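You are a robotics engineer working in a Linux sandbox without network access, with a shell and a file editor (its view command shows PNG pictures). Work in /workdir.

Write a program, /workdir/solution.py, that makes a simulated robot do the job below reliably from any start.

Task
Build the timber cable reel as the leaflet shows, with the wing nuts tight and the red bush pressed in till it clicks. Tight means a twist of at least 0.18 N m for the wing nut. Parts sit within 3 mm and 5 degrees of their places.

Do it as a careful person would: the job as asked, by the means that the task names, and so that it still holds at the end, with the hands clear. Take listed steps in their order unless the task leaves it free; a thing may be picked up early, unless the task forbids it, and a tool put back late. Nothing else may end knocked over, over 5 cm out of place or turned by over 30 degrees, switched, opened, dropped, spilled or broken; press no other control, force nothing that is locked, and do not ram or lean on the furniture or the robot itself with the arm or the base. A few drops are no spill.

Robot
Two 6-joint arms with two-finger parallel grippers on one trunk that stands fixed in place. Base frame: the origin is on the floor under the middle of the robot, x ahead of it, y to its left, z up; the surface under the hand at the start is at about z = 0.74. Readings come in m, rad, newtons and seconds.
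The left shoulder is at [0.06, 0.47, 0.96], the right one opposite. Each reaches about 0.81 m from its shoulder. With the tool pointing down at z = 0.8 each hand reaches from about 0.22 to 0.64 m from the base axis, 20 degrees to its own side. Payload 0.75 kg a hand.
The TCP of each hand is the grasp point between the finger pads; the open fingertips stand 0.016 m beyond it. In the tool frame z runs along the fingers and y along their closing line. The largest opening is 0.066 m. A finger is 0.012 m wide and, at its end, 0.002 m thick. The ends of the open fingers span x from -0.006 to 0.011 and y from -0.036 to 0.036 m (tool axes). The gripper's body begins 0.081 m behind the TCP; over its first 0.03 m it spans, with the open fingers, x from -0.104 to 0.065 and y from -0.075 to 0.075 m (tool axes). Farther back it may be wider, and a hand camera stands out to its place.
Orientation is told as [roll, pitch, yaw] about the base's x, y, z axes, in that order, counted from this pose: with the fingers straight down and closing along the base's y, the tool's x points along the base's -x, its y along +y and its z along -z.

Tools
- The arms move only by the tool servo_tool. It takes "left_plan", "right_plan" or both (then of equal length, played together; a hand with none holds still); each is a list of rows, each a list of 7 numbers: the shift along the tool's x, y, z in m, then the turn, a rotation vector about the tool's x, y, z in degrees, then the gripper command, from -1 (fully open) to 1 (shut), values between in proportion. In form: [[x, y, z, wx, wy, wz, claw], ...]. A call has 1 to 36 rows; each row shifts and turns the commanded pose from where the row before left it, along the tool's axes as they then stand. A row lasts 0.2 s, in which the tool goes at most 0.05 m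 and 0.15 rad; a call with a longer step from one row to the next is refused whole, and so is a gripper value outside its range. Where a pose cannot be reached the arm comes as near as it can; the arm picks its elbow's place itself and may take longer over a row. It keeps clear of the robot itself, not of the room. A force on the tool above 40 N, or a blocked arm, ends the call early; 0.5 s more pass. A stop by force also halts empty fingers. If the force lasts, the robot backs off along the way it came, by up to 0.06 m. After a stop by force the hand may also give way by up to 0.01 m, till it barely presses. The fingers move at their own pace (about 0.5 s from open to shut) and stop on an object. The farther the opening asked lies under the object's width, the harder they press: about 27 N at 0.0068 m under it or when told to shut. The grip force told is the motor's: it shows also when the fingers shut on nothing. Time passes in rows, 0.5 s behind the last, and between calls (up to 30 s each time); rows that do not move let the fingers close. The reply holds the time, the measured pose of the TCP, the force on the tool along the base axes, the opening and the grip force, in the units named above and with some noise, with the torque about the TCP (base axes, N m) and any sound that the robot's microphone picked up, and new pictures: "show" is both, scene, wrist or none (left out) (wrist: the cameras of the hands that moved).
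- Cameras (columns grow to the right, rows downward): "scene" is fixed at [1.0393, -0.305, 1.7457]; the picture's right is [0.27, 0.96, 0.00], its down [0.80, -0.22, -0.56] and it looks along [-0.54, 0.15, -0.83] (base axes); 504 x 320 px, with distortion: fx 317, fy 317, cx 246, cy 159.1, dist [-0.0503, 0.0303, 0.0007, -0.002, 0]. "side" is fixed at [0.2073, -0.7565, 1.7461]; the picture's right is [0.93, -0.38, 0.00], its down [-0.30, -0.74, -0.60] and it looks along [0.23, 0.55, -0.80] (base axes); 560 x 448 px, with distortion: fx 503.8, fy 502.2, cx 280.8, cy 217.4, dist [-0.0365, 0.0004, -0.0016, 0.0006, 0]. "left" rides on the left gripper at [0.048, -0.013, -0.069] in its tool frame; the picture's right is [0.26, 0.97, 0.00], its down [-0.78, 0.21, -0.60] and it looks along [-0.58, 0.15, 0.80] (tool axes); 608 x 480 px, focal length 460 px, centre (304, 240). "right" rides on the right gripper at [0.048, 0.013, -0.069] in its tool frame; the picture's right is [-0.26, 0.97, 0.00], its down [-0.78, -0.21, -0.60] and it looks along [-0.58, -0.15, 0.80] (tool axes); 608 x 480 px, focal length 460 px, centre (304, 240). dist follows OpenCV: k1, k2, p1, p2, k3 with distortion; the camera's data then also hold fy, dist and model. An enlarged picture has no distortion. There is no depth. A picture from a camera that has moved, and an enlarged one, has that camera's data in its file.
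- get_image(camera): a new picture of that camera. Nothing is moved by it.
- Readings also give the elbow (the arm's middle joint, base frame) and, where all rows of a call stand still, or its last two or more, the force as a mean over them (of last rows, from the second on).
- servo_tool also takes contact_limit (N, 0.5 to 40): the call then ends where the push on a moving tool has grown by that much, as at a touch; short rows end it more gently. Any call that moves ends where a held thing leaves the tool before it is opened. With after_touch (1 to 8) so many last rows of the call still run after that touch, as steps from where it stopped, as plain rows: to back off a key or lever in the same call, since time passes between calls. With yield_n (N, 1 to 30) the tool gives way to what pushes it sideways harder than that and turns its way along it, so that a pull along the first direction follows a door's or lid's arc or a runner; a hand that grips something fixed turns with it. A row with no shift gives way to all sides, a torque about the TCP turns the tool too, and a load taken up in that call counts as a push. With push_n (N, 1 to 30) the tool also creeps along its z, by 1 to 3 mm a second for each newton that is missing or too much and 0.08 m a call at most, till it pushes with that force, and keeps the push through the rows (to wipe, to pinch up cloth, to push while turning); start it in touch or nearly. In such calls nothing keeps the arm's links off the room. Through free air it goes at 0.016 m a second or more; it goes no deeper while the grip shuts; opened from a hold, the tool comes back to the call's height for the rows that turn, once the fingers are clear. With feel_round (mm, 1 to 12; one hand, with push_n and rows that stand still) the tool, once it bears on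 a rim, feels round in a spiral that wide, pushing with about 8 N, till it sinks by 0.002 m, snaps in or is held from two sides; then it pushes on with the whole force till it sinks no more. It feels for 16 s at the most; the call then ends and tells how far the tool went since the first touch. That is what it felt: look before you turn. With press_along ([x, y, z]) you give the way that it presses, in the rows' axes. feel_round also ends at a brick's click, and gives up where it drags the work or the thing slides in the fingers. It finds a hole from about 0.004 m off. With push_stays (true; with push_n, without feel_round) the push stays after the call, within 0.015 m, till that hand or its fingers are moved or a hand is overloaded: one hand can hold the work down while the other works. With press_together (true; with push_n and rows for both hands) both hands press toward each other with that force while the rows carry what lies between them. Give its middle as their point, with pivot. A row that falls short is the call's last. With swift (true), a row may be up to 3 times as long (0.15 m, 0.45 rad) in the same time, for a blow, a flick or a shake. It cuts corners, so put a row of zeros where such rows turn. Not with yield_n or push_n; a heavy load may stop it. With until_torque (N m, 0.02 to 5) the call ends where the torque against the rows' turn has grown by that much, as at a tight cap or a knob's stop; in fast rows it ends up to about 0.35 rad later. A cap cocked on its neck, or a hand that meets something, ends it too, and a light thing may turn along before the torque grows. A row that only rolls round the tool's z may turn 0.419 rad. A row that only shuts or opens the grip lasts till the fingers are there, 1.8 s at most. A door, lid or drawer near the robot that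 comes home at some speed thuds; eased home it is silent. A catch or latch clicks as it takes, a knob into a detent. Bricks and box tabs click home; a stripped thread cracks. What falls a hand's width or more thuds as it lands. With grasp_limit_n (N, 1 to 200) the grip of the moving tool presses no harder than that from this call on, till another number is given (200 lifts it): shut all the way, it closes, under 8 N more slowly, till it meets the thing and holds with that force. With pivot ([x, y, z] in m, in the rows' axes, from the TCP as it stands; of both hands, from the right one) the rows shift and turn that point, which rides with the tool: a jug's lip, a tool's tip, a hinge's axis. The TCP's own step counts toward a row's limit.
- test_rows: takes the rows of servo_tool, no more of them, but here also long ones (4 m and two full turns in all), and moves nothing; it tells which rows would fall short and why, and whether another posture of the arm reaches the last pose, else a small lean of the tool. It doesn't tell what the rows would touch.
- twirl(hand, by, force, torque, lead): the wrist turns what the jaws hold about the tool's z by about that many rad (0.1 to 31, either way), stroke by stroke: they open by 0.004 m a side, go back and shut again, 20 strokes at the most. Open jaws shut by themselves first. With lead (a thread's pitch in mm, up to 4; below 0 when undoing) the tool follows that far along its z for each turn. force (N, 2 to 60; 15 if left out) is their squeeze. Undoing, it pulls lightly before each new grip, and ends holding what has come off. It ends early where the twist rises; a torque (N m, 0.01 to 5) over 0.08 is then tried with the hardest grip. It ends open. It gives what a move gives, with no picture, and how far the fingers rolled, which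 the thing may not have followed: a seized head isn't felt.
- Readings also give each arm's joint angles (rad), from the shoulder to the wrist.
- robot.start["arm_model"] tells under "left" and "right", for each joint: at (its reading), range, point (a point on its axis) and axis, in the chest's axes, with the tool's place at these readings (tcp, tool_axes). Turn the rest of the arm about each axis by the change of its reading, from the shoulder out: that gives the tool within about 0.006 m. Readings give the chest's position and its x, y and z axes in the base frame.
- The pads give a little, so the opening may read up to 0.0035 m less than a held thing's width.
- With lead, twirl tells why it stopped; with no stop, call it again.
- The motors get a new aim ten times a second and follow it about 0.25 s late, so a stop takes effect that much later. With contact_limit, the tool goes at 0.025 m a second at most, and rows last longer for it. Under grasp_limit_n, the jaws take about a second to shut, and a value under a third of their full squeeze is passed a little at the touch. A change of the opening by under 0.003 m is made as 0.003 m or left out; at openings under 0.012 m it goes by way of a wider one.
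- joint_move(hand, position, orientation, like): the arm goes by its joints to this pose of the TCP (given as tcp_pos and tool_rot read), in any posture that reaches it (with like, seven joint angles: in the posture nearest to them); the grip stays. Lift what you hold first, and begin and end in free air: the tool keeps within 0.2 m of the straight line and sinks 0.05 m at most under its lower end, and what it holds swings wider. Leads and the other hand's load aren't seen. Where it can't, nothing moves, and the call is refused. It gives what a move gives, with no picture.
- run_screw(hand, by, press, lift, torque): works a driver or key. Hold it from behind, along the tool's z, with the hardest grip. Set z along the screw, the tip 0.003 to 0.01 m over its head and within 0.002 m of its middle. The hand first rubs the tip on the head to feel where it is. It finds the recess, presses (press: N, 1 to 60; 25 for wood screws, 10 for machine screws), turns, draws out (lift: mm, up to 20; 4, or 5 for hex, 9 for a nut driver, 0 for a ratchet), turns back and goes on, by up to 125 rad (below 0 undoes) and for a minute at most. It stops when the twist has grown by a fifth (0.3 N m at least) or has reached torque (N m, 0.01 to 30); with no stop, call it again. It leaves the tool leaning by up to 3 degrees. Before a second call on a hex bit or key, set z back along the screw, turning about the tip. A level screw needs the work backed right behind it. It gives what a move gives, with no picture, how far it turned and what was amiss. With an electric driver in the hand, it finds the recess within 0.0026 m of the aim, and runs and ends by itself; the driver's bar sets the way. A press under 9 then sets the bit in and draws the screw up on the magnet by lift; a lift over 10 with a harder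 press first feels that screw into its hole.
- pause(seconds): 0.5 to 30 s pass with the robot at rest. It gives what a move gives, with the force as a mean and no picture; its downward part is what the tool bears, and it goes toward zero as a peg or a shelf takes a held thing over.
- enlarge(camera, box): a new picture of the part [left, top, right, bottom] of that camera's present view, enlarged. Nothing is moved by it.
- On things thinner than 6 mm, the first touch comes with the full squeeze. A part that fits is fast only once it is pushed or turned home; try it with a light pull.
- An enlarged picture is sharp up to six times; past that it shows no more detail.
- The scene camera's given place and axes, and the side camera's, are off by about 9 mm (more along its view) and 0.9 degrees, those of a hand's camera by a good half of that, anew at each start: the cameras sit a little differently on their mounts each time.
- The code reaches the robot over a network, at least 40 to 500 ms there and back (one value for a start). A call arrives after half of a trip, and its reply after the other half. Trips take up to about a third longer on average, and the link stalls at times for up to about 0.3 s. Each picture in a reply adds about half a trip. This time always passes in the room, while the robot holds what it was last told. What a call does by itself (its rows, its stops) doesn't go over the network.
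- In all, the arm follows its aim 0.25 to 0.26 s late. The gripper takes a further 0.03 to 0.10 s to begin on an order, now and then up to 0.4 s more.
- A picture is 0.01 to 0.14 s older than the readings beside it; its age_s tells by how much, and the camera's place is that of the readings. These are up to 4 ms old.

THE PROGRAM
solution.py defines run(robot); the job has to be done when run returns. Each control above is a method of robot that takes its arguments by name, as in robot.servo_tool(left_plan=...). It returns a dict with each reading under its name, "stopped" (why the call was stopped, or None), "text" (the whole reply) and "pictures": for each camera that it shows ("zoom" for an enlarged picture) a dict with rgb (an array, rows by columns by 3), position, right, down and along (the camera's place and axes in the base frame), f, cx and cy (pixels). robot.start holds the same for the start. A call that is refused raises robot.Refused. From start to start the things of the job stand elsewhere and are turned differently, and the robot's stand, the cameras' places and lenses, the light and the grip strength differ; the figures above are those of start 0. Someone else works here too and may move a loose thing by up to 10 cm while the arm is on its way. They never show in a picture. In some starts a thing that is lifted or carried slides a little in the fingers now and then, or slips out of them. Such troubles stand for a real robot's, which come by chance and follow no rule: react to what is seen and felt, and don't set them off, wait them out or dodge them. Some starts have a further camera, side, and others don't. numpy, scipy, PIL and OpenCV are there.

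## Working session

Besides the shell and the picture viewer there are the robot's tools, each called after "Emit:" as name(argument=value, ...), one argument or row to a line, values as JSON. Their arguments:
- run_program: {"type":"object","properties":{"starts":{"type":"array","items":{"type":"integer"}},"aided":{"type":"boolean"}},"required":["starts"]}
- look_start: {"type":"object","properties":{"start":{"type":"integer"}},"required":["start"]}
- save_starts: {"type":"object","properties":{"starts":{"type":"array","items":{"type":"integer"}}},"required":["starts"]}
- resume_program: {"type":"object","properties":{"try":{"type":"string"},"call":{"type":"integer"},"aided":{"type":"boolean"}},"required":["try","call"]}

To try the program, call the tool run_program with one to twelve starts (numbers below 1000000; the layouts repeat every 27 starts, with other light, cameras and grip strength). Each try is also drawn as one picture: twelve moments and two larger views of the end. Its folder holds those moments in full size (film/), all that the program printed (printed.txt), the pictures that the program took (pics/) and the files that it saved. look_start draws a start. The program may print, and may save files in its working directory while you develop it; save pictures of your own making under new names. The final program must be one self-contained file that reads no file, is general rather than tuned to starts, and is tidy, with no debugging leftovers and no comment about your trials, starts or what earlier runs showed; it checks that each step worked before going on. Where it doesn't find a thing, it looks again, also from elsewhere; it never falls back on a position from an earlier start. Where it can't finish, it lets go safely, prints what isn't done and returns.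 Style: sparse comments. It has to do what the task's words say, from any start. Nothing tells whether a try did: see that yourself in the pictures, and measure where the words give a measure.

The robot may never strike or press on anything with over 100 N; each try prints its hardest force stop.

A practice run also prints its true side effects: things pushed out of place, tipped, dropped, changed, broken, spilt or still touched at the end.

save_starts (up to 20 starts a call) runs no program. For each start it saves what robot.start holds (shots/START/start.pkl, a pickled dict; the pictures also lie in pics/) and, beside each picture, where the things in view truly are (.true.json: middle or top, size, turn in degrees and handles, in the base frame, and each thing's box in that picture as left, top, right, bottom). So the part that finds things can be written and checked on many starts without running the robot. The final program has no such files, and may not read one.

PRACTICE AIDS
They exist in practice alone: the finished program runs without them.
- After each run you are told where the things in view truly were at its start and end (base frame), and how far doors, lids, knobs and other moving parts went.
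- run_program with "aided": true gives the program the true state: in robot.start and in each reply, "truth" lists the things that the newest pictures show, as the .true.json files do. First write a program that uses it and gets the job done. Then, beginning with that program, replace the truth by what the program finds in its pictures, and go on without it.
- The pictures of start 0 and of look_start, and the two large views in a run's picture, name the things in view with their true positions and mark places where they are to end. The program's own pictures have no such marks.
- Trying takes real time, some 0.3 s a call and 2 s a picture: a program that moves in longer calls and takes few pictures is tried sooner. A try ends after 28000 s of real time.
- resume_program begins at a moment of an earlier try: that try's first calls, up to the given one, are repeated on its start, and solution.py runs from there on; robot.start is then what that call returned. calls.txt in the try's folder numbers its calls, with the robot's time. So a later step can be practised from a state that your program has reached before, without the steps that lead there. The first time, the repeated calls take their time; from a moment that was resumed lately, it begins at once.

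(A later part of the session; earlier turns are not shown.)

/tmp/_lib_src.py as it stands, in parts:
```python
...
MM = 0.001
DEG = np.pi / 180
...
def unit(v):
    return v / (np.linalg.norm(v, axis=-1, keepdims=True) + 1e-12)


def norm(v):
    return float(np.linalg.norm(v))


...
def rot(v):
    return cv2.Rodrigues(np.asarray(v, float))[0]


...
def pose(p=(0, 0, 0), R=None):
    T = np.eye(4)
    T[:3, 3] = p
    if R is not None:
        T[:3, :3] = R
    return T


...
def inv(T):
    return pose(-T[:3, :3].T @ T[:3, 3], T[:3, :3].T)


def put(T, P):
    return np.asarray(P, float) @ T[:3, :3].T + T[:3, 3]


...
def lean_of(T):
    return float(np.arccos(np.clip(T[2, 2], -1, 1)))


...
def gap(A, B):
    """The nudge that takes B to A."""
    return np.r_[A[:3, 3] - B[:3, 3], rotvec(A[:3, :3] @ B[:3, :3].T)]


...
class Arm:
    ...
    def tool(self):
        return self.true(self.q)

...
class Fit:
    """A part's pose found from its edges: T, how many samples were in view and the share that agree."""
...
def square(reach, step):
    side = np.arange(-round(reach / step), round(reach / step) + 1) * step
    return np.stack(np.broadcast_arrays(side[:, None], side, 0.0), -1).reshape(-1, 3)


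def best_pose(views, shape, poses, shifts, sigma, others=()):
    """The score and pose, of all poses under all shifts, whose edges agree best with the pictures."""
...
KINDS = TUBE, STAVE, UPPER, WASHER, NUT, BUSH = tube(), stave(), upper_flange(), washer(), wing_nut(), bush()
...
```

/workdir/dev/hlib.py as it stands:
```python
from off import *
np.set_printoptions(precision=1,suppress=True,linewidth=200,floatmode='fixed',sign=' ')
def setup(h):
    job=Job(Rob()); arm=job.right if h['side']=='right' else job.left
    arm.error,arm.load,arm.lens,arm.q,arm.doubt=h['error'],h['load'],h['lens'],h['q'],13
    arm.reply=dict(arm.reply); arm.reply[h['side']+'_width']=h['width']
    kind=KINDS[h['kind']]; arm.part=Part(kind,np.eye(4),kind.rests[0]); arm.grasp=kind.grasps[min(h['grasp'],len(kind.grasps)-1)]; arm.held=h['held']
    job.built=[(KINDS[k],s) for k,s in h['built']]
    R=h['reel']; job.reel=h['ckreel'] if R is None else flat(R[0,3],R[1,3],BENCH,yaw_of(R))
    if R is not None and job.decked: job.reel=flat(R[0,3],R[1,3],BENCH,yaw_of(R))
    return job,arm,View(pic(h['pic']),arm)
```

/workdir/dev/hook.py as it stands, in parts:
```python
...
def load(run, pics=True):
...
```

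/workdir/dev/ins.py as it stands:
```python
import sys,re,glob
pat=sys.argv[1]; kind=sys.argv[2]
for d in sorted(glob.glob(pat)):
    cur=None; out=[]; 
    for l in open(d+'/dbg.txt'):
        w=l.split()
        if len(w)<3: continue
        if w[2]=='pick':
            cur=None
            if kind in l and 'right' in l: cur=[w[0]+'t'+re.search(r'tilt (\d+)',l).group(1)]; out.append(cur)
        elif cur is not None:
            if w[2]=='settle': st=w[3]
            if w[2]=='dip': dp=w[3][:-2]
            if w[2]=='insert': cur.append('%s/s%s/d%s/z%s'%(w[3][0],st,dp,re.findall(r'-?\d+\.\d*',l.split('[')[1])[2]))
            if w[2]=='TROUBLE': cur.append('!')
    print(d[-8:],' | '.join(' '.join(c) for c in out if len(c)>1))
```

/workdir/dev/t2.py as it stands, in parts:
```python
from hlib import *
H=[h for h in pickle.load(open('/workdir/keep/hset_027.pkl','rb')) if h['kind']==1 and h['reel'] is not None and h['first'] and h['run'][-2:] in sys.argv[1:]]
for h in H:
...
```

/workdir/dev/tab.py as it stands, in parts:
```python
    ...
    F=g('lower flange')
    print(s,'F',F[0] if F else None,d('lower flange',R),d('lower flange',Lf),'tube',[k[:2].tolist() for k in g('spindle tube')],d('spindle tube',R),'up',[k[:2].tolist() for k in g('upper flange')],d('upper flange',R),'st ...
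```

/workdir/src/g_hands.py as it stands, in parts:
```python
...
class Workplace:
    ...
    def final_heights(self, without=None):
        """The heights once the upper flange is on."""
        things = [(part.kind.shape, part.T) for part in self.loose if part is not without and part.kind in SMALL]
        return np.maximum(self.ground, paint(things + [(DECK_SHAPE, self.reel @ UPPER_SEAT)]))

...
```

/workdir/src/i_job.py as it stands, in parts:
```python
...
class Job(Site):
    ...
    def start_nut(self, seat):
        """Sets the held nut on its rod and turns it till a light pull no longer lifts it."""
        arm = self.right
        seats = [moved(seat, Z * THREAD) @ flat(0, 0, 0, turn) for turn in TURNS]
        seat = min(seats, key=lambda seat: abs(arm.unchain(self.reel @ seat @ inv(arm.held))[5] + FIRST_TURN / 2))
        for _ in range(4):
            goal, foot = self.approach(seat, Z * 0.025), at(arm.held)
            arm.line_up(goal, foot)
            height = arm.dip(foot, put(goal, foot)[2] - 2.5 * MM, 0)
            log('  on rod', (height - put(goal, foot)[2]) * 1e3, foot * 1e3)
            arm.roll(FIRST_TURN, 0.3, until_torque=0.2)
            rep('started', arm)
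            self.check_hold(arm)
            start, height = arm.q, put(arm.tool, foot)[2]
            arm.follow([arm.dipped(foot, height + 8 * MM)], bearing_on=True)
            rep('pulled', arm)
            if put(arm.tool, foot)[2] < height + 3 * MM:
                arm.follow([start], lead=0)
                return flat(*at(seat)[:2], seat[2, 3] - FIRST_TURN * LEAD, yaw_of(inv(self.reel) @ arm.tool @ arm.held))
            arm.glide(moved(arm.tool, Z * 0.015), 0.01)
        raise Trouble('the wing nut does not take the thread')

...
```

```bash
cd /workdir/dev; cp -r ../src ../keep/src_027; cat > hev.py <<'E'
import sys
from hlib import *
from multiprocessing import Pool
H=pickle.load(open('/workdir/keep/hset_027.pkl','rb'))
def cands(h):
    job,arm,view=setup(h)
    kind, contact, axes = arm.part.kind, arm.grasp.contact, view.tool[:3, :3]
    known = view.tool @ arm.held
    down=unit(np.cross(axes[:,1],np.cross(axes[:,1],Z)))
    slides=np.array([down*s+axes[:,0]*x for s in np.arange(0,20,1.5)*MM for x in (-1.5*MM,0,1.5*MM)])
    straight=[known,best_pose([view],kind.close_up,[known],slides,4)[1]]
    spread = np.array([2 * MM, 0.8 * MM, 3 * MM, 0.012, 0.012, 0.015])
    spread[3::2] += 0.1 * np.abs(arm.held[::2, 2]) * (kind is NUT)
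    A=[Fit([view], kind.close_up, T, spread, (12, 7, 4, 2.5), axes=axes, pivot=contact, blunt=2) for T in straight]
    shifts, starts = square(15 * MM, 1.5 * MM) @ axes[:, [0, 2, 1]].T, []
    for a in np.r_[-24:-4:4, -4:4:2, 4:25:4] * DEG:
        turned = known @ pose(contact) @ pose(R=rot(arm.held[1, :3] * a)) @ pose(-contact)
        starts.append(best_pose([view], kind.close_up, [turned], shifts, 4))
    starts = [T for _, T in sorted(starts, key=lambda start: -start[0])[:3]]
    spread[4]=0.04
    B=[Fit([view], kind.close_up, T, spread, (12, 7, 4, 2.5), axes=axes, pivot=contact, blunt=2) for T in [max(A,key=lambda f:f.share).T]+starts]
    return dict(known=known,tool=view.tool,eye=view.eye,contact=contact,fits=[(f.T,f.share,f.seen) for f in A+B])
if __name__=='__main__':
    with Pool(2) as p: R=p.map(cands,H,8)
    pickle.dump(R,open('/workdir/keep/hev.pkl','wb'))
E
time python3 hev.py
cat > hev2.py <<'E'
from hlib import *
H=pickle.load(open('/workdir/keep/hset_027.pkl','rb')); R=pickle.load(open('/workdir/keep/hev.pkl','rb'))
for h,r in zip(H,R):
    if h['kind']!=int(sys.argv[1]): continue
    k=KINDS[h['kind']]
    name={0:'spindle tube',1:'stave',2:'upper flange',3:'washer',4:'wing nut',5:'bush'}[h['kind']]
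    c=put(r['known'],k.middle)
    ts=[t for t in h['truth'] or [] if name in t['name'] and norm(np.array(t['centre'])-c)<.03]
    t=min(ts,key=lambda t:norm(np.array(t['centre'])-c)) if ts else None
    out=[]
    P=pose(r['contact'])
    sc=[s*min(n/(r['fits'][0][2]+1),1) for T,s,n in r['fits']]
    a=int(np.argmax(sc[:2])); b=2+int(np.argmax(sc[2:]))
    odd=False
    for i in (a,b):
        T,s,n=r['fits'][i]; d=gap(inv(r['tool'])@T@P,inv(r['tool'])@r['known']@P)
        out.append('%d %.2f/%3d x%5.1f z%5.1f a%5.1f lean %4.1f'%(i,sc[i],n,d[0]*1e3,d[2]*1e3,d[4]/DEG,lean_of(T)/DEG))
        odd|= (abs(d[2])>.0035 or abs(d[0])>.0035 or (abs(d[4])>.06 and sc[b]>sc[a]))
    tz=(t['centre'][2]-c[2])*1e3 if t else 0
    if odd or (t and (abs(tz)>4 or abs(t['tilt']-lean_of(r['known'])/DEG)>3)): print(h['run'][-2:],'%4d'%h['n'],'F' if h['first'] else ' ','%.2f'%sc[0],' | '.join(out),'| known lean %.1f'%(lean_of(r['known'])/DEG),'true',t and ('dz %.1f'%tz,t['tilt']))
E
python3 hev2.py 1
```

```text
57  384 F 0.50 1 0.51/169 x -0.4 z  1.3 a  0.3 lean  1.4 | 3 0.64/175 x -1.1 z  2.3 a -8.1 lean  9.1 | known lean 1.3 true ('dz 0.0', 2)
57  396   0.62 0 0.62/169 x -0.0 z -0.1 a  0.1 lean  0.2 | 4 0.64/163 x -0.3 z  0.3 a-10.5 lean 10.4 | known lean 0.2 true ('dz 1.7', 5)
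57  417   0.60 0 0.60/131 x  0.2 z -0.5 a -0.1 lean  0.9 | 4 0.68/155 x  0.3 z -1.1 a-10.5 lean 10.6 | known lean 0.6 true ('dz 2.3', 3)
57  429   0.69 0 0.69/154 x  3.3 z -3.0 a -0.2 lean  0.7 | 3 0.70/162 x  3.4 z -3.2 a -1.7 lean  2.2 | known lean 0.7 true ('dz 4.4', 3)
57  437   0.62 0 0.62/141 x  2.7 z -2.4 a -0.6 lean  1.1 | 5 0.68/158 x  3.0 z -3.0 a -3.8 lean  4.4 | known lean 1.0 true ('dz 5.4', 1)
58  256 F 0.71 1 0.74/171 x -2.3 z  8.0 a  0.2 lean  0.8 | 2 0.74/171 x -2.3 z  8.0 a  0.2 lean  0.8 | known lean 0.6 true ('dz -7.2', 1)
58  266   0.67 1 0.72/170 x -1.1 z  7.0 a  0.6 lean  0.4 | 2 0.73/170 x -1.1 z  7.0 a  0.7 lean  0.5 | known lean 0.3 true ('dz -6.2', 1)
58  277   0.72 0 0.72/166 x -0.5 z  3.3 a  1.3 lean  2.3 | 5 0.71/168 x -0.8 z  5.7 a  1.5 lean  2.4 | known lean 1.9 true ('dz -5.3', 3)
58  289   0.53 0 0.53/161 x  0.1 z -0.3 a  0.8 lean  1.3 | 4 0.75/165 x -0.4 z  1.5 a  1.8 lean  1.9 | known lean 0.9 true ('dz -5.2', 2)
58  301   0.64 0 0.64/162 x -0.4 z  3.5 a -0.8 lean  2.3 | 3 0.77/162 x -0.9 z  5.1 a -3.8 lean  4.1 | known lean 0.6 true ('dz -4.5', 4)
58  307   0.73 0 0.73/163 x -0.4 z  1.3 a -0.5 lean  1.2 | 2 0.72/164 x -0.8 z  4.4 a -0.4 lean  1.1 | known lean 0.5 true ('dz -4.2', 1)
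58  314   0.71 1 0.73/165 x -0.5 z  4.7 a -0.1 lean  0.3 | 4 0.73/164 x -0.5 z  4.7 a -0.1 lean  0.3 | known lean 0.4 true ('dz -4.6', 0)
58  351 F 0.66 1 0.87/162 x -3.2 z  6.5 a  0.1 lean  1.2 | 5 0.94/162 x -3.1 z  5.5 a  0.5 lean  1.6 | known lean 1.1 true ('dz -8.4', 1)
58  389 F 0.54 1 0.88/157 x -2.1 z  7.5 a  0.5 lean  1.6 | 5 0.89/157 x -2.1 z  7.4 a  0.5 lean  1.6 | known lean 1.1 true ('dz -9.4', 2)
58  406 F 0.44 1 0.76/169 x -1.7 z 11.2 a -0.8 lean  1.3 | 5 0.76/169 x -1.6 z 11.1 a -0.9 lean  1.5 | known lean 0.6 true ('dz -12.4', 1)
58  415   0.71 1 0.79/157 x  0.1 z  6.8 a  0.2 lean  0.3 | 2 0.80/156 x  0.1 z  6.9 a  0.2 lean  0.3 | known lean 0.4 true ('dz -7.5', 0)
58  424   0.67 1 0.71/149 x -0.4 z  5.7 a -0.7 lean  2.1 | 4 0.73/156 x -0.4 z  5.8 a -4.8 lean  4.1 | known lean 0.8 true ('dz -6.1', 5)
58  431   0.74 0 0.74/156 x -0.6 z  1.7 a -0.1 lean  0.1 | 2 0.73/154 x -0.7 z  2.2 a -0.2 lean  0.0 | known lean 0.3 true ('dz -4.5', 0)
58  438   0.70 1 0.75/156 x -0.2 z  1.7 a -0.2 lean  0.2 | 2 0.75/156 x -0.2 z  2.0 a -0.3 lean  0.3 | known lean 0.2 true ('dz -4.1', 0)
58  447   0.76 0 0.76/157 x -0.2 z  1.4 a -0.5 lean  0.5 | 2 0.73/156 x -0.2 z  1.9 a -0.9 lean  0.8 | known lean 0.6 true ('dz -4.0', 1)
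58  453   0.72 1 0.73/156 x -0.2 z  1.6 a -0.1 lean  0.0 | 3 0.72/157 x -0.0 z -0.1 a -0.6 lean  0.5 | known lean 0.3 true ('dz -4.1', 0)
58  468 F 0.75 1 0.75/163 x -1.3 z  3.2 a  0.3 lean  2.2 | 4 0.75/163 x -1.3 z  3.2 a  0.3 lean  2.2 | known lean 2.3 true ('dz -4.1', 2)
60   99 F 0.77 0 0.77/159 x -0.5 z  3.7 a -0.1 lean  1.3 | 2 0.77/163 x -1.2 z  6.6 a -0.1 lean  1.2 | known lean 1.1 true ('dz -5.9', 1)
60  111   0.72 1 0.83/165 x -1.1 z  5.0 a  1.3 lean  1.3 | 5 0.84/165 x -1.1 z  5.0 a  1.3 lean  1.4 | known lean 0.6 true ('dz -4.0', 2)
60  118   0.78 0 0.78/162 x -1.4 z  4.0 a -0.6 lean  0.6 | 2 0.78/162 x -1.4 z  4.1 a -0.7 lean  0.6 | known lean 0.2 true ('dz -3.9', 0)
60  127   0.75 1 0.76/162 x -1.1 z  4.4 a -0.0 lean  0.6 | 3 0.76/162 x -1.1 z  4.4 a -0.0 lean  0.6 | known lean 0.4 true ('dz -3.6', 1)
60  136   0.81 1 0.82/161 x -1.1 z  4.1 a -0.7 lean  0.4 | 5 0.82/162 x -1.1 z  4.1 a -0.7 lean  0.4 | known lean 0.6 true ('dz -3.8', 0)
60  142   0.77 0 0.77/161 x -0.9 z  3.9 a -0.5 lean  0.6 | 4 0.77/161 x -0.9 z  3.9 a -0.5 lean  0.6 | known lean 0.2 true ('dz -3.6', 0)
60  374   0.57 1 0.88/125 x  2.0 z  3.9 a  0.3 lean  0.6 | 2 0.89/126 x  2.1 z  3.7 a  0.3 lean  0.6 | known lean 0.2 true ('dz -6.3', 1)
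60  382   0.43 1 0.49/125 x  0.5 z -1.9 a  0.8 lean  1.6 | 5 0.75/121 x -0.2 z -1.4 a  3.8 lean  4.0 | known lean 0.3 true ('dz -2.2', 6)
61  344 F 0.60 0 0.60/212 x  0.5 z -0.9 a -1.2 lean  1.6 | 2 0.58/212 x  0.6 z -1.0 a -1.2 lean  1.6 | known lean 0.4 true ('dz -3.3', 4)
65   90 F 0.14 1 0.16/207 x -2.5 z  0.5 a -0.0 lean  1.2 | 5 0.27/145 x-11.5 z  3.6 a -8.7 lean  9.5 | known lean 0.8 true ('dz -2.3', 2)
65  108 F 0.70 0 0.70/141 x -0.5 z  0.2 a -0.2 lean  0.4 | 4 0.67/132 x  3.5 z -2.5 a-10.6 lean 10.3 | known lean 0.6 true ('dz -0.2', 1)
65  116   0.46 1 0.50/137 x -0.8 z -0.2 a -0.0 lean  0.1 | 3 0.72/140 x  0.7 z -0.7 a -8.0 lean  7.8 | known lean 0.2 true ('dz -0.0', 6)
65  135 F 0.69 1 0.71/223 x -1.8 z  5.7 a  0.7 lean  1.2 | 3 0.72/223 x -1.5 z  4.6 a  0.7 lean  1.3 | known lean 0.7 true ('dz -5.6', 2)
65  201   0.70 1 0.71/157 x -0.3 z  0.4 a  0.2 lean  0.4 | 4 0.73/139 x  0.9 z -0.3 a -3.5 lean  3.5 | known lean 0.2 true ('dz -0.6', 2)
65  272 F 0.70 0 0.70/152 x  0.0 z -3.0 a -0.2 lean  0.4 | 3 0.72/144 x  0.8 z -3.5 a -1.2 lean  1.3 | known lean 1.0 true ('dz 2.7', 0)
65  368   0.78 0 0.78/138 x -0.0 z -0.0 a -0.0 lean  0.6 | 2 0.78/137 x -0.0 z -0.1 a -0.3 lean  0.7 | known lean 0.6 true ('dz 0.5', 6)
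65  380   0.71 0 0.71/140 x -0.2 z  0.3 a  0.0 lean  0.2 | 2 0.71/141 x -0.3 z  0.4 a  0.3 lean  0.3 | known lean 0.0 true ('dz 0.4', 7)
65  387   0.61 1 0.62/140 x -0.4 z  0.5 a -0.1 lean  1.1 | 2 0.65/139 x -0.4 z  0.5 a -0.4 lean  1.1 | known lean 0.6 true ('dz 0.7', 8)
65  395   0.70 1 0.74/142 x -1.1 z  1.6 a -0.1 lean  0.4 | 2 0.72/139 x -0.8 z  1.3 a -0.2 lean  0.5 | known lean 0.2 true ('dz 2.0', 12)
65  397   0.73 1 0.73/139 x -0.6 z  0.3 a -0.1 lean  1.0 | 2 0.74/140 x -0.6 z  0.3 a -0.4 lean  0.8 | known lean 0.7 true ('dz 0.4', 8)
65  433 F 0.48 1 0.72/155 x -4.4 z  2.1 a  0.0 lean  0.5 | 2 0.72/155 x -4.3 z  1.9 a -0.4 lean  0.8 | known lean 0.3 true ('dz -3.8', 1)
67  146 F 0.56 1 0.58/169 x -1.1 z  8.0 a  1.3 lean  0.6 | 2 0.78/179 x -1.6 z  8.3 a  2.8 lean  2.0 | known lean 0.9 true ('dz -8.7', 2)
67  174   0.65 0 0.65/167 x -0.4 z  1.0 a  0.2 lean  0.5 | 3 0.56/155 x  2.6 z -0.5 a -7.2 lean  7.1 | known lean 0.3 true ('dz 0.3', 4)
67  205 F 0.35 1 0.37/168 x -0.5 z -0.8 a  0.3 lean  0.9 | 2 0.39/222 x  0.2 z -2.0 a  3.5 lean  3.0 | known lean 0.6 true ('dz -0.4', 7)
67  237 F 0.76 1 0.80/163 x -1.8 z  5.0 a  0.2 lean  0.8 | 5 0.80/163 x -1.8 z  5.0 a  0.2 lean  0.8 | known lean 1.0 true ('dz -5.5', 1)
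67  257 F 0.63 1 0.69/172 x -2.4 z  6.6 a  0.3 lean  0.9 | 2 0.69/171 x -2.4 z  6.6 a  0.3 lean  0.9 | known lean 0.6 true ('dz -6.0', 1)
67  267   0.56 1 0.66/163 x -1.4 z  6.7 a -0.4 lean  2.1 | 2 0.64/163 x -1.4 z  6.7 a -0.1 lean  2.2 | known lean 0.8 true ('dz -6.1', 1)
67  274   0.48 0 0.48/125 x -1.2 z  2.4 a  0.0 lean  0.3 | 2 0.56/140 x -1.6 z  2.7 a  0.4 lean  0.2 | known lean 0.3 true ('dz -1.6', 4)
67  281   0.61 1 0.64/168 x -1.0 z  2.9 a -0.2 lean  0.5 | 4 0.70/173 x -0.5 z  1.8 a  4.7 lean  4.6 | known lean 0.2 true ('dz -1.2', 5)
69   88 F 0.66 0 0.66/102 x  1.1 z  1.7 a  0.0 lean  0.5 | 3 0.70/124 x -0.2 z  3.3 a -4.4 lean  4.3 | known lean 0.7 true ('dz -5.5', 1)
69   99   0.53 0 0.53/118 x  0.9 z -1.0 a  0.0 lean  0.6 | 2 0.56/119 x  0.9 z -1.0 a  0.5 lean  0.1 | known lean 0.7 true ('dz -3.2', 12)
69  108   0.51 0 0.51/118 x  1.0 z -1.1 a  0.1 lean  0.4 | 5 0.61/ 95 x -1.8 z  0.6 a 11.5 lean 11.7 | known lean 0.2 true ('dz -2.6', 14)
69  116   0.52 0 0.52/117 x  0.8 z -1.2 a  0.1 lean  0.5 | 4 0.62/ 97 x -2.2 z  0.7 a 11.3 lean 11.3 | known lean 0.1 true ('dz -2.6', 14)
69  225 F 0.47 1 0.63/107 x -2.2 z  6.0 a  0.4 lean  0.9 | 4 0.65/106 x -2.2 z  6.0 a  0.5 lean  1.0 | known lean 0.4 true ('dz -5.9', 1)
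69  234   0.60 1 0.63/103 x -0.5 z  2.7 a -0.7 lean  1.5 | 4 0.67/111 x -1.8 z  4.4 a -0.2 lean  0.9 | known lean 0.5 true ('dz -4.3', 1)
69  242   0.61 0 0.61/106 x -0.3 z  1.3 a -0.4 lean  0.7 | 5 0.59/102 x  1.0 z  2.4 a -1.0 lean  1.3 | known lean 0.3 true ('dz -4.4', 0)
70  231 F 0.23 0 0.23/209 x  0.2 z -2.5 a -0.3 lean  1.5 | 3 0.79/195 x -5.6 z -1.2 a -0.5 lean  1.4 | known lean 1.0 true ('dz -2.5', 2)
72  126 F 0.81 0 0.81/113 x  0.9 z -0.2 a  0.7 lean  0.7 | 5 0.82/108 x  1.0 z -1.5 a  3.6 lean  3.3 | known lean 0.9 true ('dz -0.4', 1)
72  134   0.70 0 0.70/114 x  0.2 z -0.1 a  0.7 lean  1.4 | 3 0.79/108 x  0.7 z -1.8 a  4.0 lean  4.7 | known lean 0.7 true ('dz -0.8', 0)
72  169   0.75 0 0.75/114 x  0.3 z  0.1 a  0.6 lean  1.0 | 3 0.79/108 x  0.6 z -1.5 a  3.7 lean  3.8 | known lean 0.4 true ('dz -0.5', 0)
72  204   0.73 0 0.73/114 x  0.3 z  0.8 a  0.1 lean  0.6 | 3 0.81/108 x  0.2 z -1.2 a  4.7 lean  4.8 | known lean 0.2 true ('dz -0.7', 1)
72  306 F 0.17 0 0.17/224 x -0.4 z  0.3 a  0.3 lean  0.9 | 3 0.45/206 x -2.1 z -3.7 a -2.3 lean  1.7 | known lean 0.6 true ('dz -0.9', 2)
72  448 F 0.41 1 0.66/178 x -4.6 z 15.3 a -0.5 lean  1.7 | 5 0.67/179 x -4.6 z 15.1 a -0.9 lean  1.9 | known lean 1.1 true ('dz -14.8', 2)
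72  460   0.27 1 0.64/154 x -2.4 z  3.7 a -0.6 lean  2.0 | 3 0.70/160 x -2.8 z  3.8 a -5.7 lean  5.8 | known lean 0.4 true ('dz -4.3', 7)
74   95 F 0.56 0 0.56/170 x -0.3 z -0.3 a  0.4 lean  0.7 | 4 0.62/161 x -0.8 z -2.0 a -9.8 lean  9.6 | known lean 0.7 true ('dz 1.0', 1)
74  104   0.67 0 0.67/162 x  0.5 z  0.9 a -0.0 lean  0.6 | 2 0.72/162 x  0.5 z  0.8 a -0.3 lean  0.7 | known lean 0.6 true ('dz 1.0', 5)
real	0m39.161s
user	1m7.867s
sys	0m4.790s
```

```bash
cd /workdir; python3 dev/ins.py 'keep/027*' stave; cd dev; python3 st2.py '../keep/027*'; for k in 0 2 3 4 5; do echo kind $k; python3 hev2.py $k; done
```

```text
_start57 124t15 T/s2/d0/z1.1 | 159t15 T/s1/d0/z1.1 | 196t15 T/s3/d0/z0.8 | 233t15 T/s2/d4/z-0.8 | 272t15 T/s0/d0/z0.8 | 305t0 T/s2/d0/z0.7 | 342t15 T/s1/d0/z0.7 | 375t15 F/s6/d8/z6.3 F/s3/d8/z6. F/s6/d8/z6.5 F/s6/d8/z7.4 F/s2/d8/z6. T/s0/d0/z2.7
_start58 136t15 T/s1/d0/z0.6 | 175t15 T/s0/d0/z0.6 | 208t15 T/s1/d0/z1.1 | 244t15 F/s4/d8/z7.2 F/s5/d8/z13.8 F/s6/d8/z10.5 F/s6/d8/z8.5 F/s0/d8/z12.5 T/s2/d0/z3.8 ! | 322t15 T/s1/d0/z0. | 356t15 T/s6/d4/z0.2 | 394t15 F/s3/d8/z15.8 F/s3/d8/z9.3 T/s0/d8/z4.4 T/s1/d4/z4. F/s3/d8/z12.8 T/s1/d0/z3.6 ! | 461t15 F/s6/d8/z11.6 T/s5/d0/z3. | 507t15 T/s6/d4/z0.5 | 551t15 T/s2/d0/z-0.2
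_start60 86t15 F/s6/d8/z10.9 T/s2/d0/z4. F/s3/d8/z10.8 T/s3/d4/z4. T/s0/d4/z3.7 F/s4/d8/z12.8 ! | 160t15 T/s2/d0/z-0. | 193t15 T/s3/d0/z0.6 | 232t15 T/s4/d0/z-0.7 | 272t15 T/s6/d0/z0.2 | 316t15 T/s1/d8/z2.7 | 357t15 F/s2/d8/z6. T/s1/d8/z5. T/s3/d4/z1.1 | 412t15 ! | 434t15 T/s1/d0/z-0.1 | 467t15 T/s2/d0/z0.7
_start61 73t15 T/s1/d0/z0.5 | 108t15 T/s3/d0/z0.1 | 147t15 F/s3/d8/z5.8 T/s4/d8/z3.3 | 195t15 ! | 205t15 T/s5/d4/z-0.5 | 248t15 T/s1/d0/z1.3 | 281t15 T/s6/d0/z-0.1 | 317t15 T/s1/d0/z-0.5 | 349t15 F/s5/d8/z7.8 T/s2/d0/z-0.9
_start65 96t15 F/s2/d8/z6.4 T/s2/d8/z1.6 | 140t15 T/s3/d0/z0.7 | 177t15 F/s5/d8/z6.3 T/s2/d4/z1.4 | 223t15 T/s6/d4/z-0.1 | 261t15 T/s0/d4/z-1.1 | 296t15 T/s0/d0/z0.8 | 332t30 F/s0/d8/z9.1 F/s0/d8/z9.6 T/s6/d8/z3.9 F/s6/d8/z6.2 F/s1/d8/z10.8 T/s1/d8/z4.4 ! | 404t15 T/s2/d4/z0.5 | 439t15 T/s2/d0/z-0.8
_start67 84t15 T/s3/d0/z0.3 | 119t15 T/s0/d0/z0.5 | 151t15 T/s5/d8/z4.6 T/s1/d8/z3.1 ! | 192t15 F/s6/d8/z8.5 T/s1/d4/z1.7 | 242t15 F/s4/d8/z6.6 F/s1/d8/z7.7 F/s1/d8/z8. F/s1/d8/z6.7 T/s1/d0/z0.2 | 312t15 T/s4/d0/z0.3 | 346t15 ! | 360t15 T/s2/d0/z0.5 | 395t15 T/s4/d0/z0.3 | 434t15 T/s3/d0/z0.2
_start69 79t15 F/s5/d8/z7.4 F/s3/d8/z7.2 F/s2/d8/z7.7 T/s4/d0/z3.4 | 140t15 T/s2/d0/z1.5 | 178t15 T/s3/d0/z1.8 | 213t15 T/s2/d8/z4.5 T/s2/d4/z4.1 F/s4/d8/z11.9 T/s2/d0/z3.2 | 278t15 T/s6/d4/z1.4 | 316t0 T/s0/d0/z1. | 349t15 T/s1/d0/z0.9 | 382t0 ! | 397t15 T/s1/d0/z1.5
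_start70 90t15 T/s3/d0/z1.1 | 126t15 T/s1/d0/z1.1 | 161t15 T/s1/d0/z1.4 | 192t15 F/s4/d8/z5.7 T/s1/d4/z0.1 | 236t15 T/s1/d0/z1.1 | 269t15 F/s5/d8/z5.8 T/s5/d0/z-0.5 | 318t30 T/s1/d0/z1. | 353t15 T/s3/d4/z0.5
_start72 81t15 T/s1/d0/z2.3 | 118t15 F/s2/d8/z8. F/s2/d8/z8.2 F/s5/d8/z7.5 F/s3/d8/z8.6 F/s1/d8/z8. F/s2/d8/z9.9 ! | 184t15 F/s0/d8/z9.7 F/s1/d8/z8.8 T/s4/d0/z2. | 231t15 T/s2/d0/z1.9 | 264t15 F/s4/d8/z9.4 T/s1/d4/z-0.2 | 330t15 T/s3/d4/z-0.1 | 371t15 T/s1/d0/z-0. | 402t15 T/s2/d0/z0.1 | 440t15 F/s6/d8/z7.5 T/s2/d0/z2.8
_start74 83t15 T/s2/d8/z5.4 T/s2/d4/z3.7 F/s1/d8/z6.3 T/s1/d4/z-0.2 | 146t15 T/s1/d0/z0.2 | 184t15 T/s3/d0/z-0.3 | 221t15 T/s2/d0/z0.1 | 257t15 T/s2/d0/z-0.4 | 290t15 T/s6/d4/z0.8 | 335t15 T/s3/d4/z0. | 371t15 T/s6/d4/z-0.2
57 134  p -0.6 -1.4 f -0.2 -1.7 | 169  p -0.9 -1.3 f -1.3 -1.3 | 204  p  0.0 -1.2 f -0.4 -1.2 | 244  p  0.9  0.5 f  0.1  0.6 | 280  p -0.3 -1.1 f -0.1 -1.4 | 315  p  1.0 -0.9 f  0.6 -1.0 | 350  p -0.0 -0.5 f -0.0 -0.6 | 384* p  0.2 -0.4 f  5.8  0.1
58 151  p  0.8 -0.2 f  0.9 -0.7 | 184  p -1.1  0.4 f -0.9 -0.8 | 220  p -0.6 -0.4 f -0.7 -0.7 | 256* p -0.3 -7.1 f  0.7 -6.9 | 330  p -1.2  0.2 f -0.2  0.4 | 368  p  1.4  0.7 f  0.9  0.4 | 406* p  1.2 -12.0 f  1.3 -11.7 | 468* p -0.2 -3.8 f  0.2 -3.6 | 518  p  0.1 -0.5 f  0.6 -1.0 | 561  p  0.4 -0.1 f  0.2  0.2
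60 99* p  0.5 -6.0 f  0.1 -4.9 | 170  p -0.2 -0.6 f  0.1 -0.0 | 204  p  1.1  0.2 f  0.9 -0.6 | 245  p -0.2 -0.2 f -0.4  0.5 | 282  p  0.1  0.7 f -0.1  0.0 | 327  p  1.0 -0.3 f  0.2  0.6 | 366* p -0.3 -1.0 f -0.5 -0.8 | 442  p -0.3 -0.3 f -0.2  0.4 | 477  p  0.8  0.1 f  0.8 -0.7
61 82  p -0.7 -0.2 f -0.6 -0.5 | 120  p -2.0 -0.6 f -1.6 -0.8 | 158* p -0.6 -0.2 f -0.9 -0.5 | 215  p  0.4  0.3 f  0.9  0.9 | 256  p -0.0 -2.1 f -0.8 -1.2 | 289  p  0.4  0.3 f  0.3  0.2 | 326  p -1.3  0.9 f -1.2  0.5 | 362* p -0.3  0.7 f  0.5  0.7
65 108* p -2.6  0.3 f -2.9 -0.3 | 152  p -3.0  0.1 f -3.4 -0.4 | 190* p -0.5 -1.2 f -0.8 -1.3 | 234  p  1.2 -0.8 f  1.3 -0.3 | 272  p -2.9  3.3 f -1.9  1.2 | 309  p  1.6 -0.6 f  1.5 -0.6 | 343* p -1.7  0.1 f -1.8 -0.4 | 412  p -1.1 -0.4 f -1.1 -0.8 | 447  p  1.7  0.3 f  0.9  0.2
67 94  p -0.1  0.3 f  0.2 -0.2 | 128  p  0.2  0.1 f -0.6 -0.3 | 162* p  0.7  0.0 f  0.0 -0.7 | 205* p  1.8 -0.6 f  1.4 -0.9 | 257* p -0.5 -6.0 f  0.7 -6.1 | 320  p -0.5  0.4 f -0.6 -0.1 | 369  p -0.0  0.5 f -0.2  0.2 | 405  p -0.6  0.6 f  0.2 -0.0 | 442  p -1.2 -0.3 f -0.8 -0.6
69 88* p -0.6 -4.3 f  3.3 -3.5 | 152  p -2.1 -1.6 f -1.8 -2.1 | 186  p -0.9 -1.8 f -0.6 -1.9 | 225* p -1.0 -5.7 f -0.9 -4.7 | 286  p -0.6 -0.9 f -0.6 -1.0 | 326  p  0.7 -0.7 f -0.3  0.4 | 359  p -1.0 -0.6 f -0.7 -0.6 | 409  p  0.2 -1.7 f -0.0 -1.3
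70 104  p -0.0 -1.2 f  0.0 -1.6 | 137  p -1.1 -0.3 f -1.2 -0.9 | 168  p  0.7 -1.1 f  0.7 -1.6 | 201* p -1.3 -0.4 f -0.4 -0.1 | 244  p  0.0 -0.8 f  0.1 -1.4 | 282* p -1.1 -0.0 f -1.0  0.3 | 331  p  0.1 -0.2 f -0.0 -0.3 | 361  p  0.8 -0.7 f  0.6 -1.0
72 89  p -0.0 -1.3 f -0.2 -1.6 | 126* p -1.6 -1.3 f -2.0 -1.2 | 191* p -3.5 -2.9 f -3.1 -2.7 | 240  p -0.3 -1.4 f -0.3 -2.0 | 275* p -1.8  0.2 f -0.5 -0.3 | 339  p  0.1  0.2 f -0.3 -0.2 | 379  p -1.0 -0.2 f -0.7 -0.8 | 413  p  1.2  0.6 f  0.7  0.2 | 448* p -2.3 -15.3 f -0.9 -15.4
74 95* p -0.6  1.6 f  6.2  0.1 | 157  p -0.3  1.2 f -0.6  0.2 | 194  p -0.3  1.3 f  0.0  0.8 | 232  p  0.1  0.2 f  0.2 -0.5 | 268  p  0.2  0.1 f  0.4 -0.3 | 302  p  1.7  1.3 f  1.5  0.3 | 346  p -0.2  0.2 f  0.1 -0.4 | 384  p  0.8  0.6 f  0.2  0.0
[-0.4 -0.2 -0.3 -0.7 -0.1 -0.6] [ 0.6  1.0  0.9  0.6  0.8  1.0] [ 0.6  1.1  2.6  0.6  1.4  2.4]
kind 0
kind 2
kind 3
57  502 F 0.79 0 0.79/ 58 x -0.1 z -1.7 a -0.1 lean  0.4 | 4 0.81/ 58 x -1.7 z  1.0 a -4.1 lean  3.7 | known lean 0.4 true ('dz 0.2', 0)
57  535 F 0.74 0 0.74/ 58 x  0.6 z -1.1 a -0.1 lean  0.8 | 3 0.85/ 58 x -1.2 z  2.4 a -7.5 lean  8.0 | known lean 0.7 true ('dz -0.3', 1)
69  530 F 0.16 1 0.41/ 58 x -1.4 z -2.8 a -0.1 lean  0.4 | 3 0.87/ 57 x -3.7 z  0.8 a  0.9 lean  1.1 | known lean 0.4 true ('dz -0.2', 1)
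74  426 F 0.62 0 0.62/ 60 x -0.1 z -1.5 a -0.1 lean  0.7 | 5 0.68/ 60 x -1.6 z  1.4 a -3.6 lean  3.7 | known lean 0.7 true ('dz 0.6', 0)
74  591 F 0.98 1 0.98/ 46 x  0.8 z -3.7 a  0.0 lean  1.5 | 2 0.98/ 46 x  0.9 z -3.9 a -0.1 lean  1.5 | known lean 1.4 true ('dz 5.0', 2)
kind 4
57  628 F 0.39 0 0.39/105 x -0.1 z  0.3 a  0.0 lean  1.3 | 3 0.84/108 x  1.1 z  2.5 a 23.5 lean 24.6 | known lean 1.0 true None
58  781 F 0.17 1 0.56/110 x  3.7 z  1.7 a -0.1 lean  5.7 | 2 0.85/112 x  3.7 z  1.8 a  0.6 lean  9.0 | known lean 1.3 true ('dz -3.6', 9)
58 1036 F 0.52 0 0.52/117 x  0.0 z  1.9 a -0.1 lean  0.8 | 3 0.66/119 x -0.1 z  3.1 a -4.6 lean  4.1 | known lean 1.0 true None
65   54 F 0.26 1 0.26/104 x  6.2 z  3.1 a -0.1 lean 89.8 | 3 0.87/ 72 x  4.6 z -1.4 a-21.6 lean 89.8 | known lean 89.8 true ('dz -1.4', 90)
65  770 F 0.36 0 0.36/114 x -0.4 z  0.5 a -0.0 lean  0.6 | 2 0.41/115 x -1.0 z  1.1 a -1.0 lean  1.6 | known lean 0.9 true ('dz -4.6', 11)
65  788   0.39 1 0.39/113 x -1.8 z  3.8 a -0.0 lean  1.2 | 2 0.41/111 x -0.8 z  1.8 a -0.2 lean  1.2 | known lean 1.3 true ('dz -0.1', 2)
69  745 F 0.25 1 0.38/ 83 x  2.0 z -0.6 a -0.2 lean 89.6 | 4 0.72/ 70 x  0.6 z  1.3 a -6.7 lean 88.7 | known lean 89.8 true ('dz -1.1', 86)
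69  852 F 0.49 0 0.49/104 x  0.5 z  0.2 a -0.1 lean  0.3 | 4 0.74/107 x  0.7 z -1.5 a -5.7 lean  6.0 | known lean 1.2 true None
70  766 F 0.04 1 0.64/ 34 x -3.3 z -1.3 a -0.0 lean 89.9 | 3 0.83/ 36 x -4.5 z -1.1 a  8.8 lean 89.9 | known lean 89.9 true None
kind 5
```

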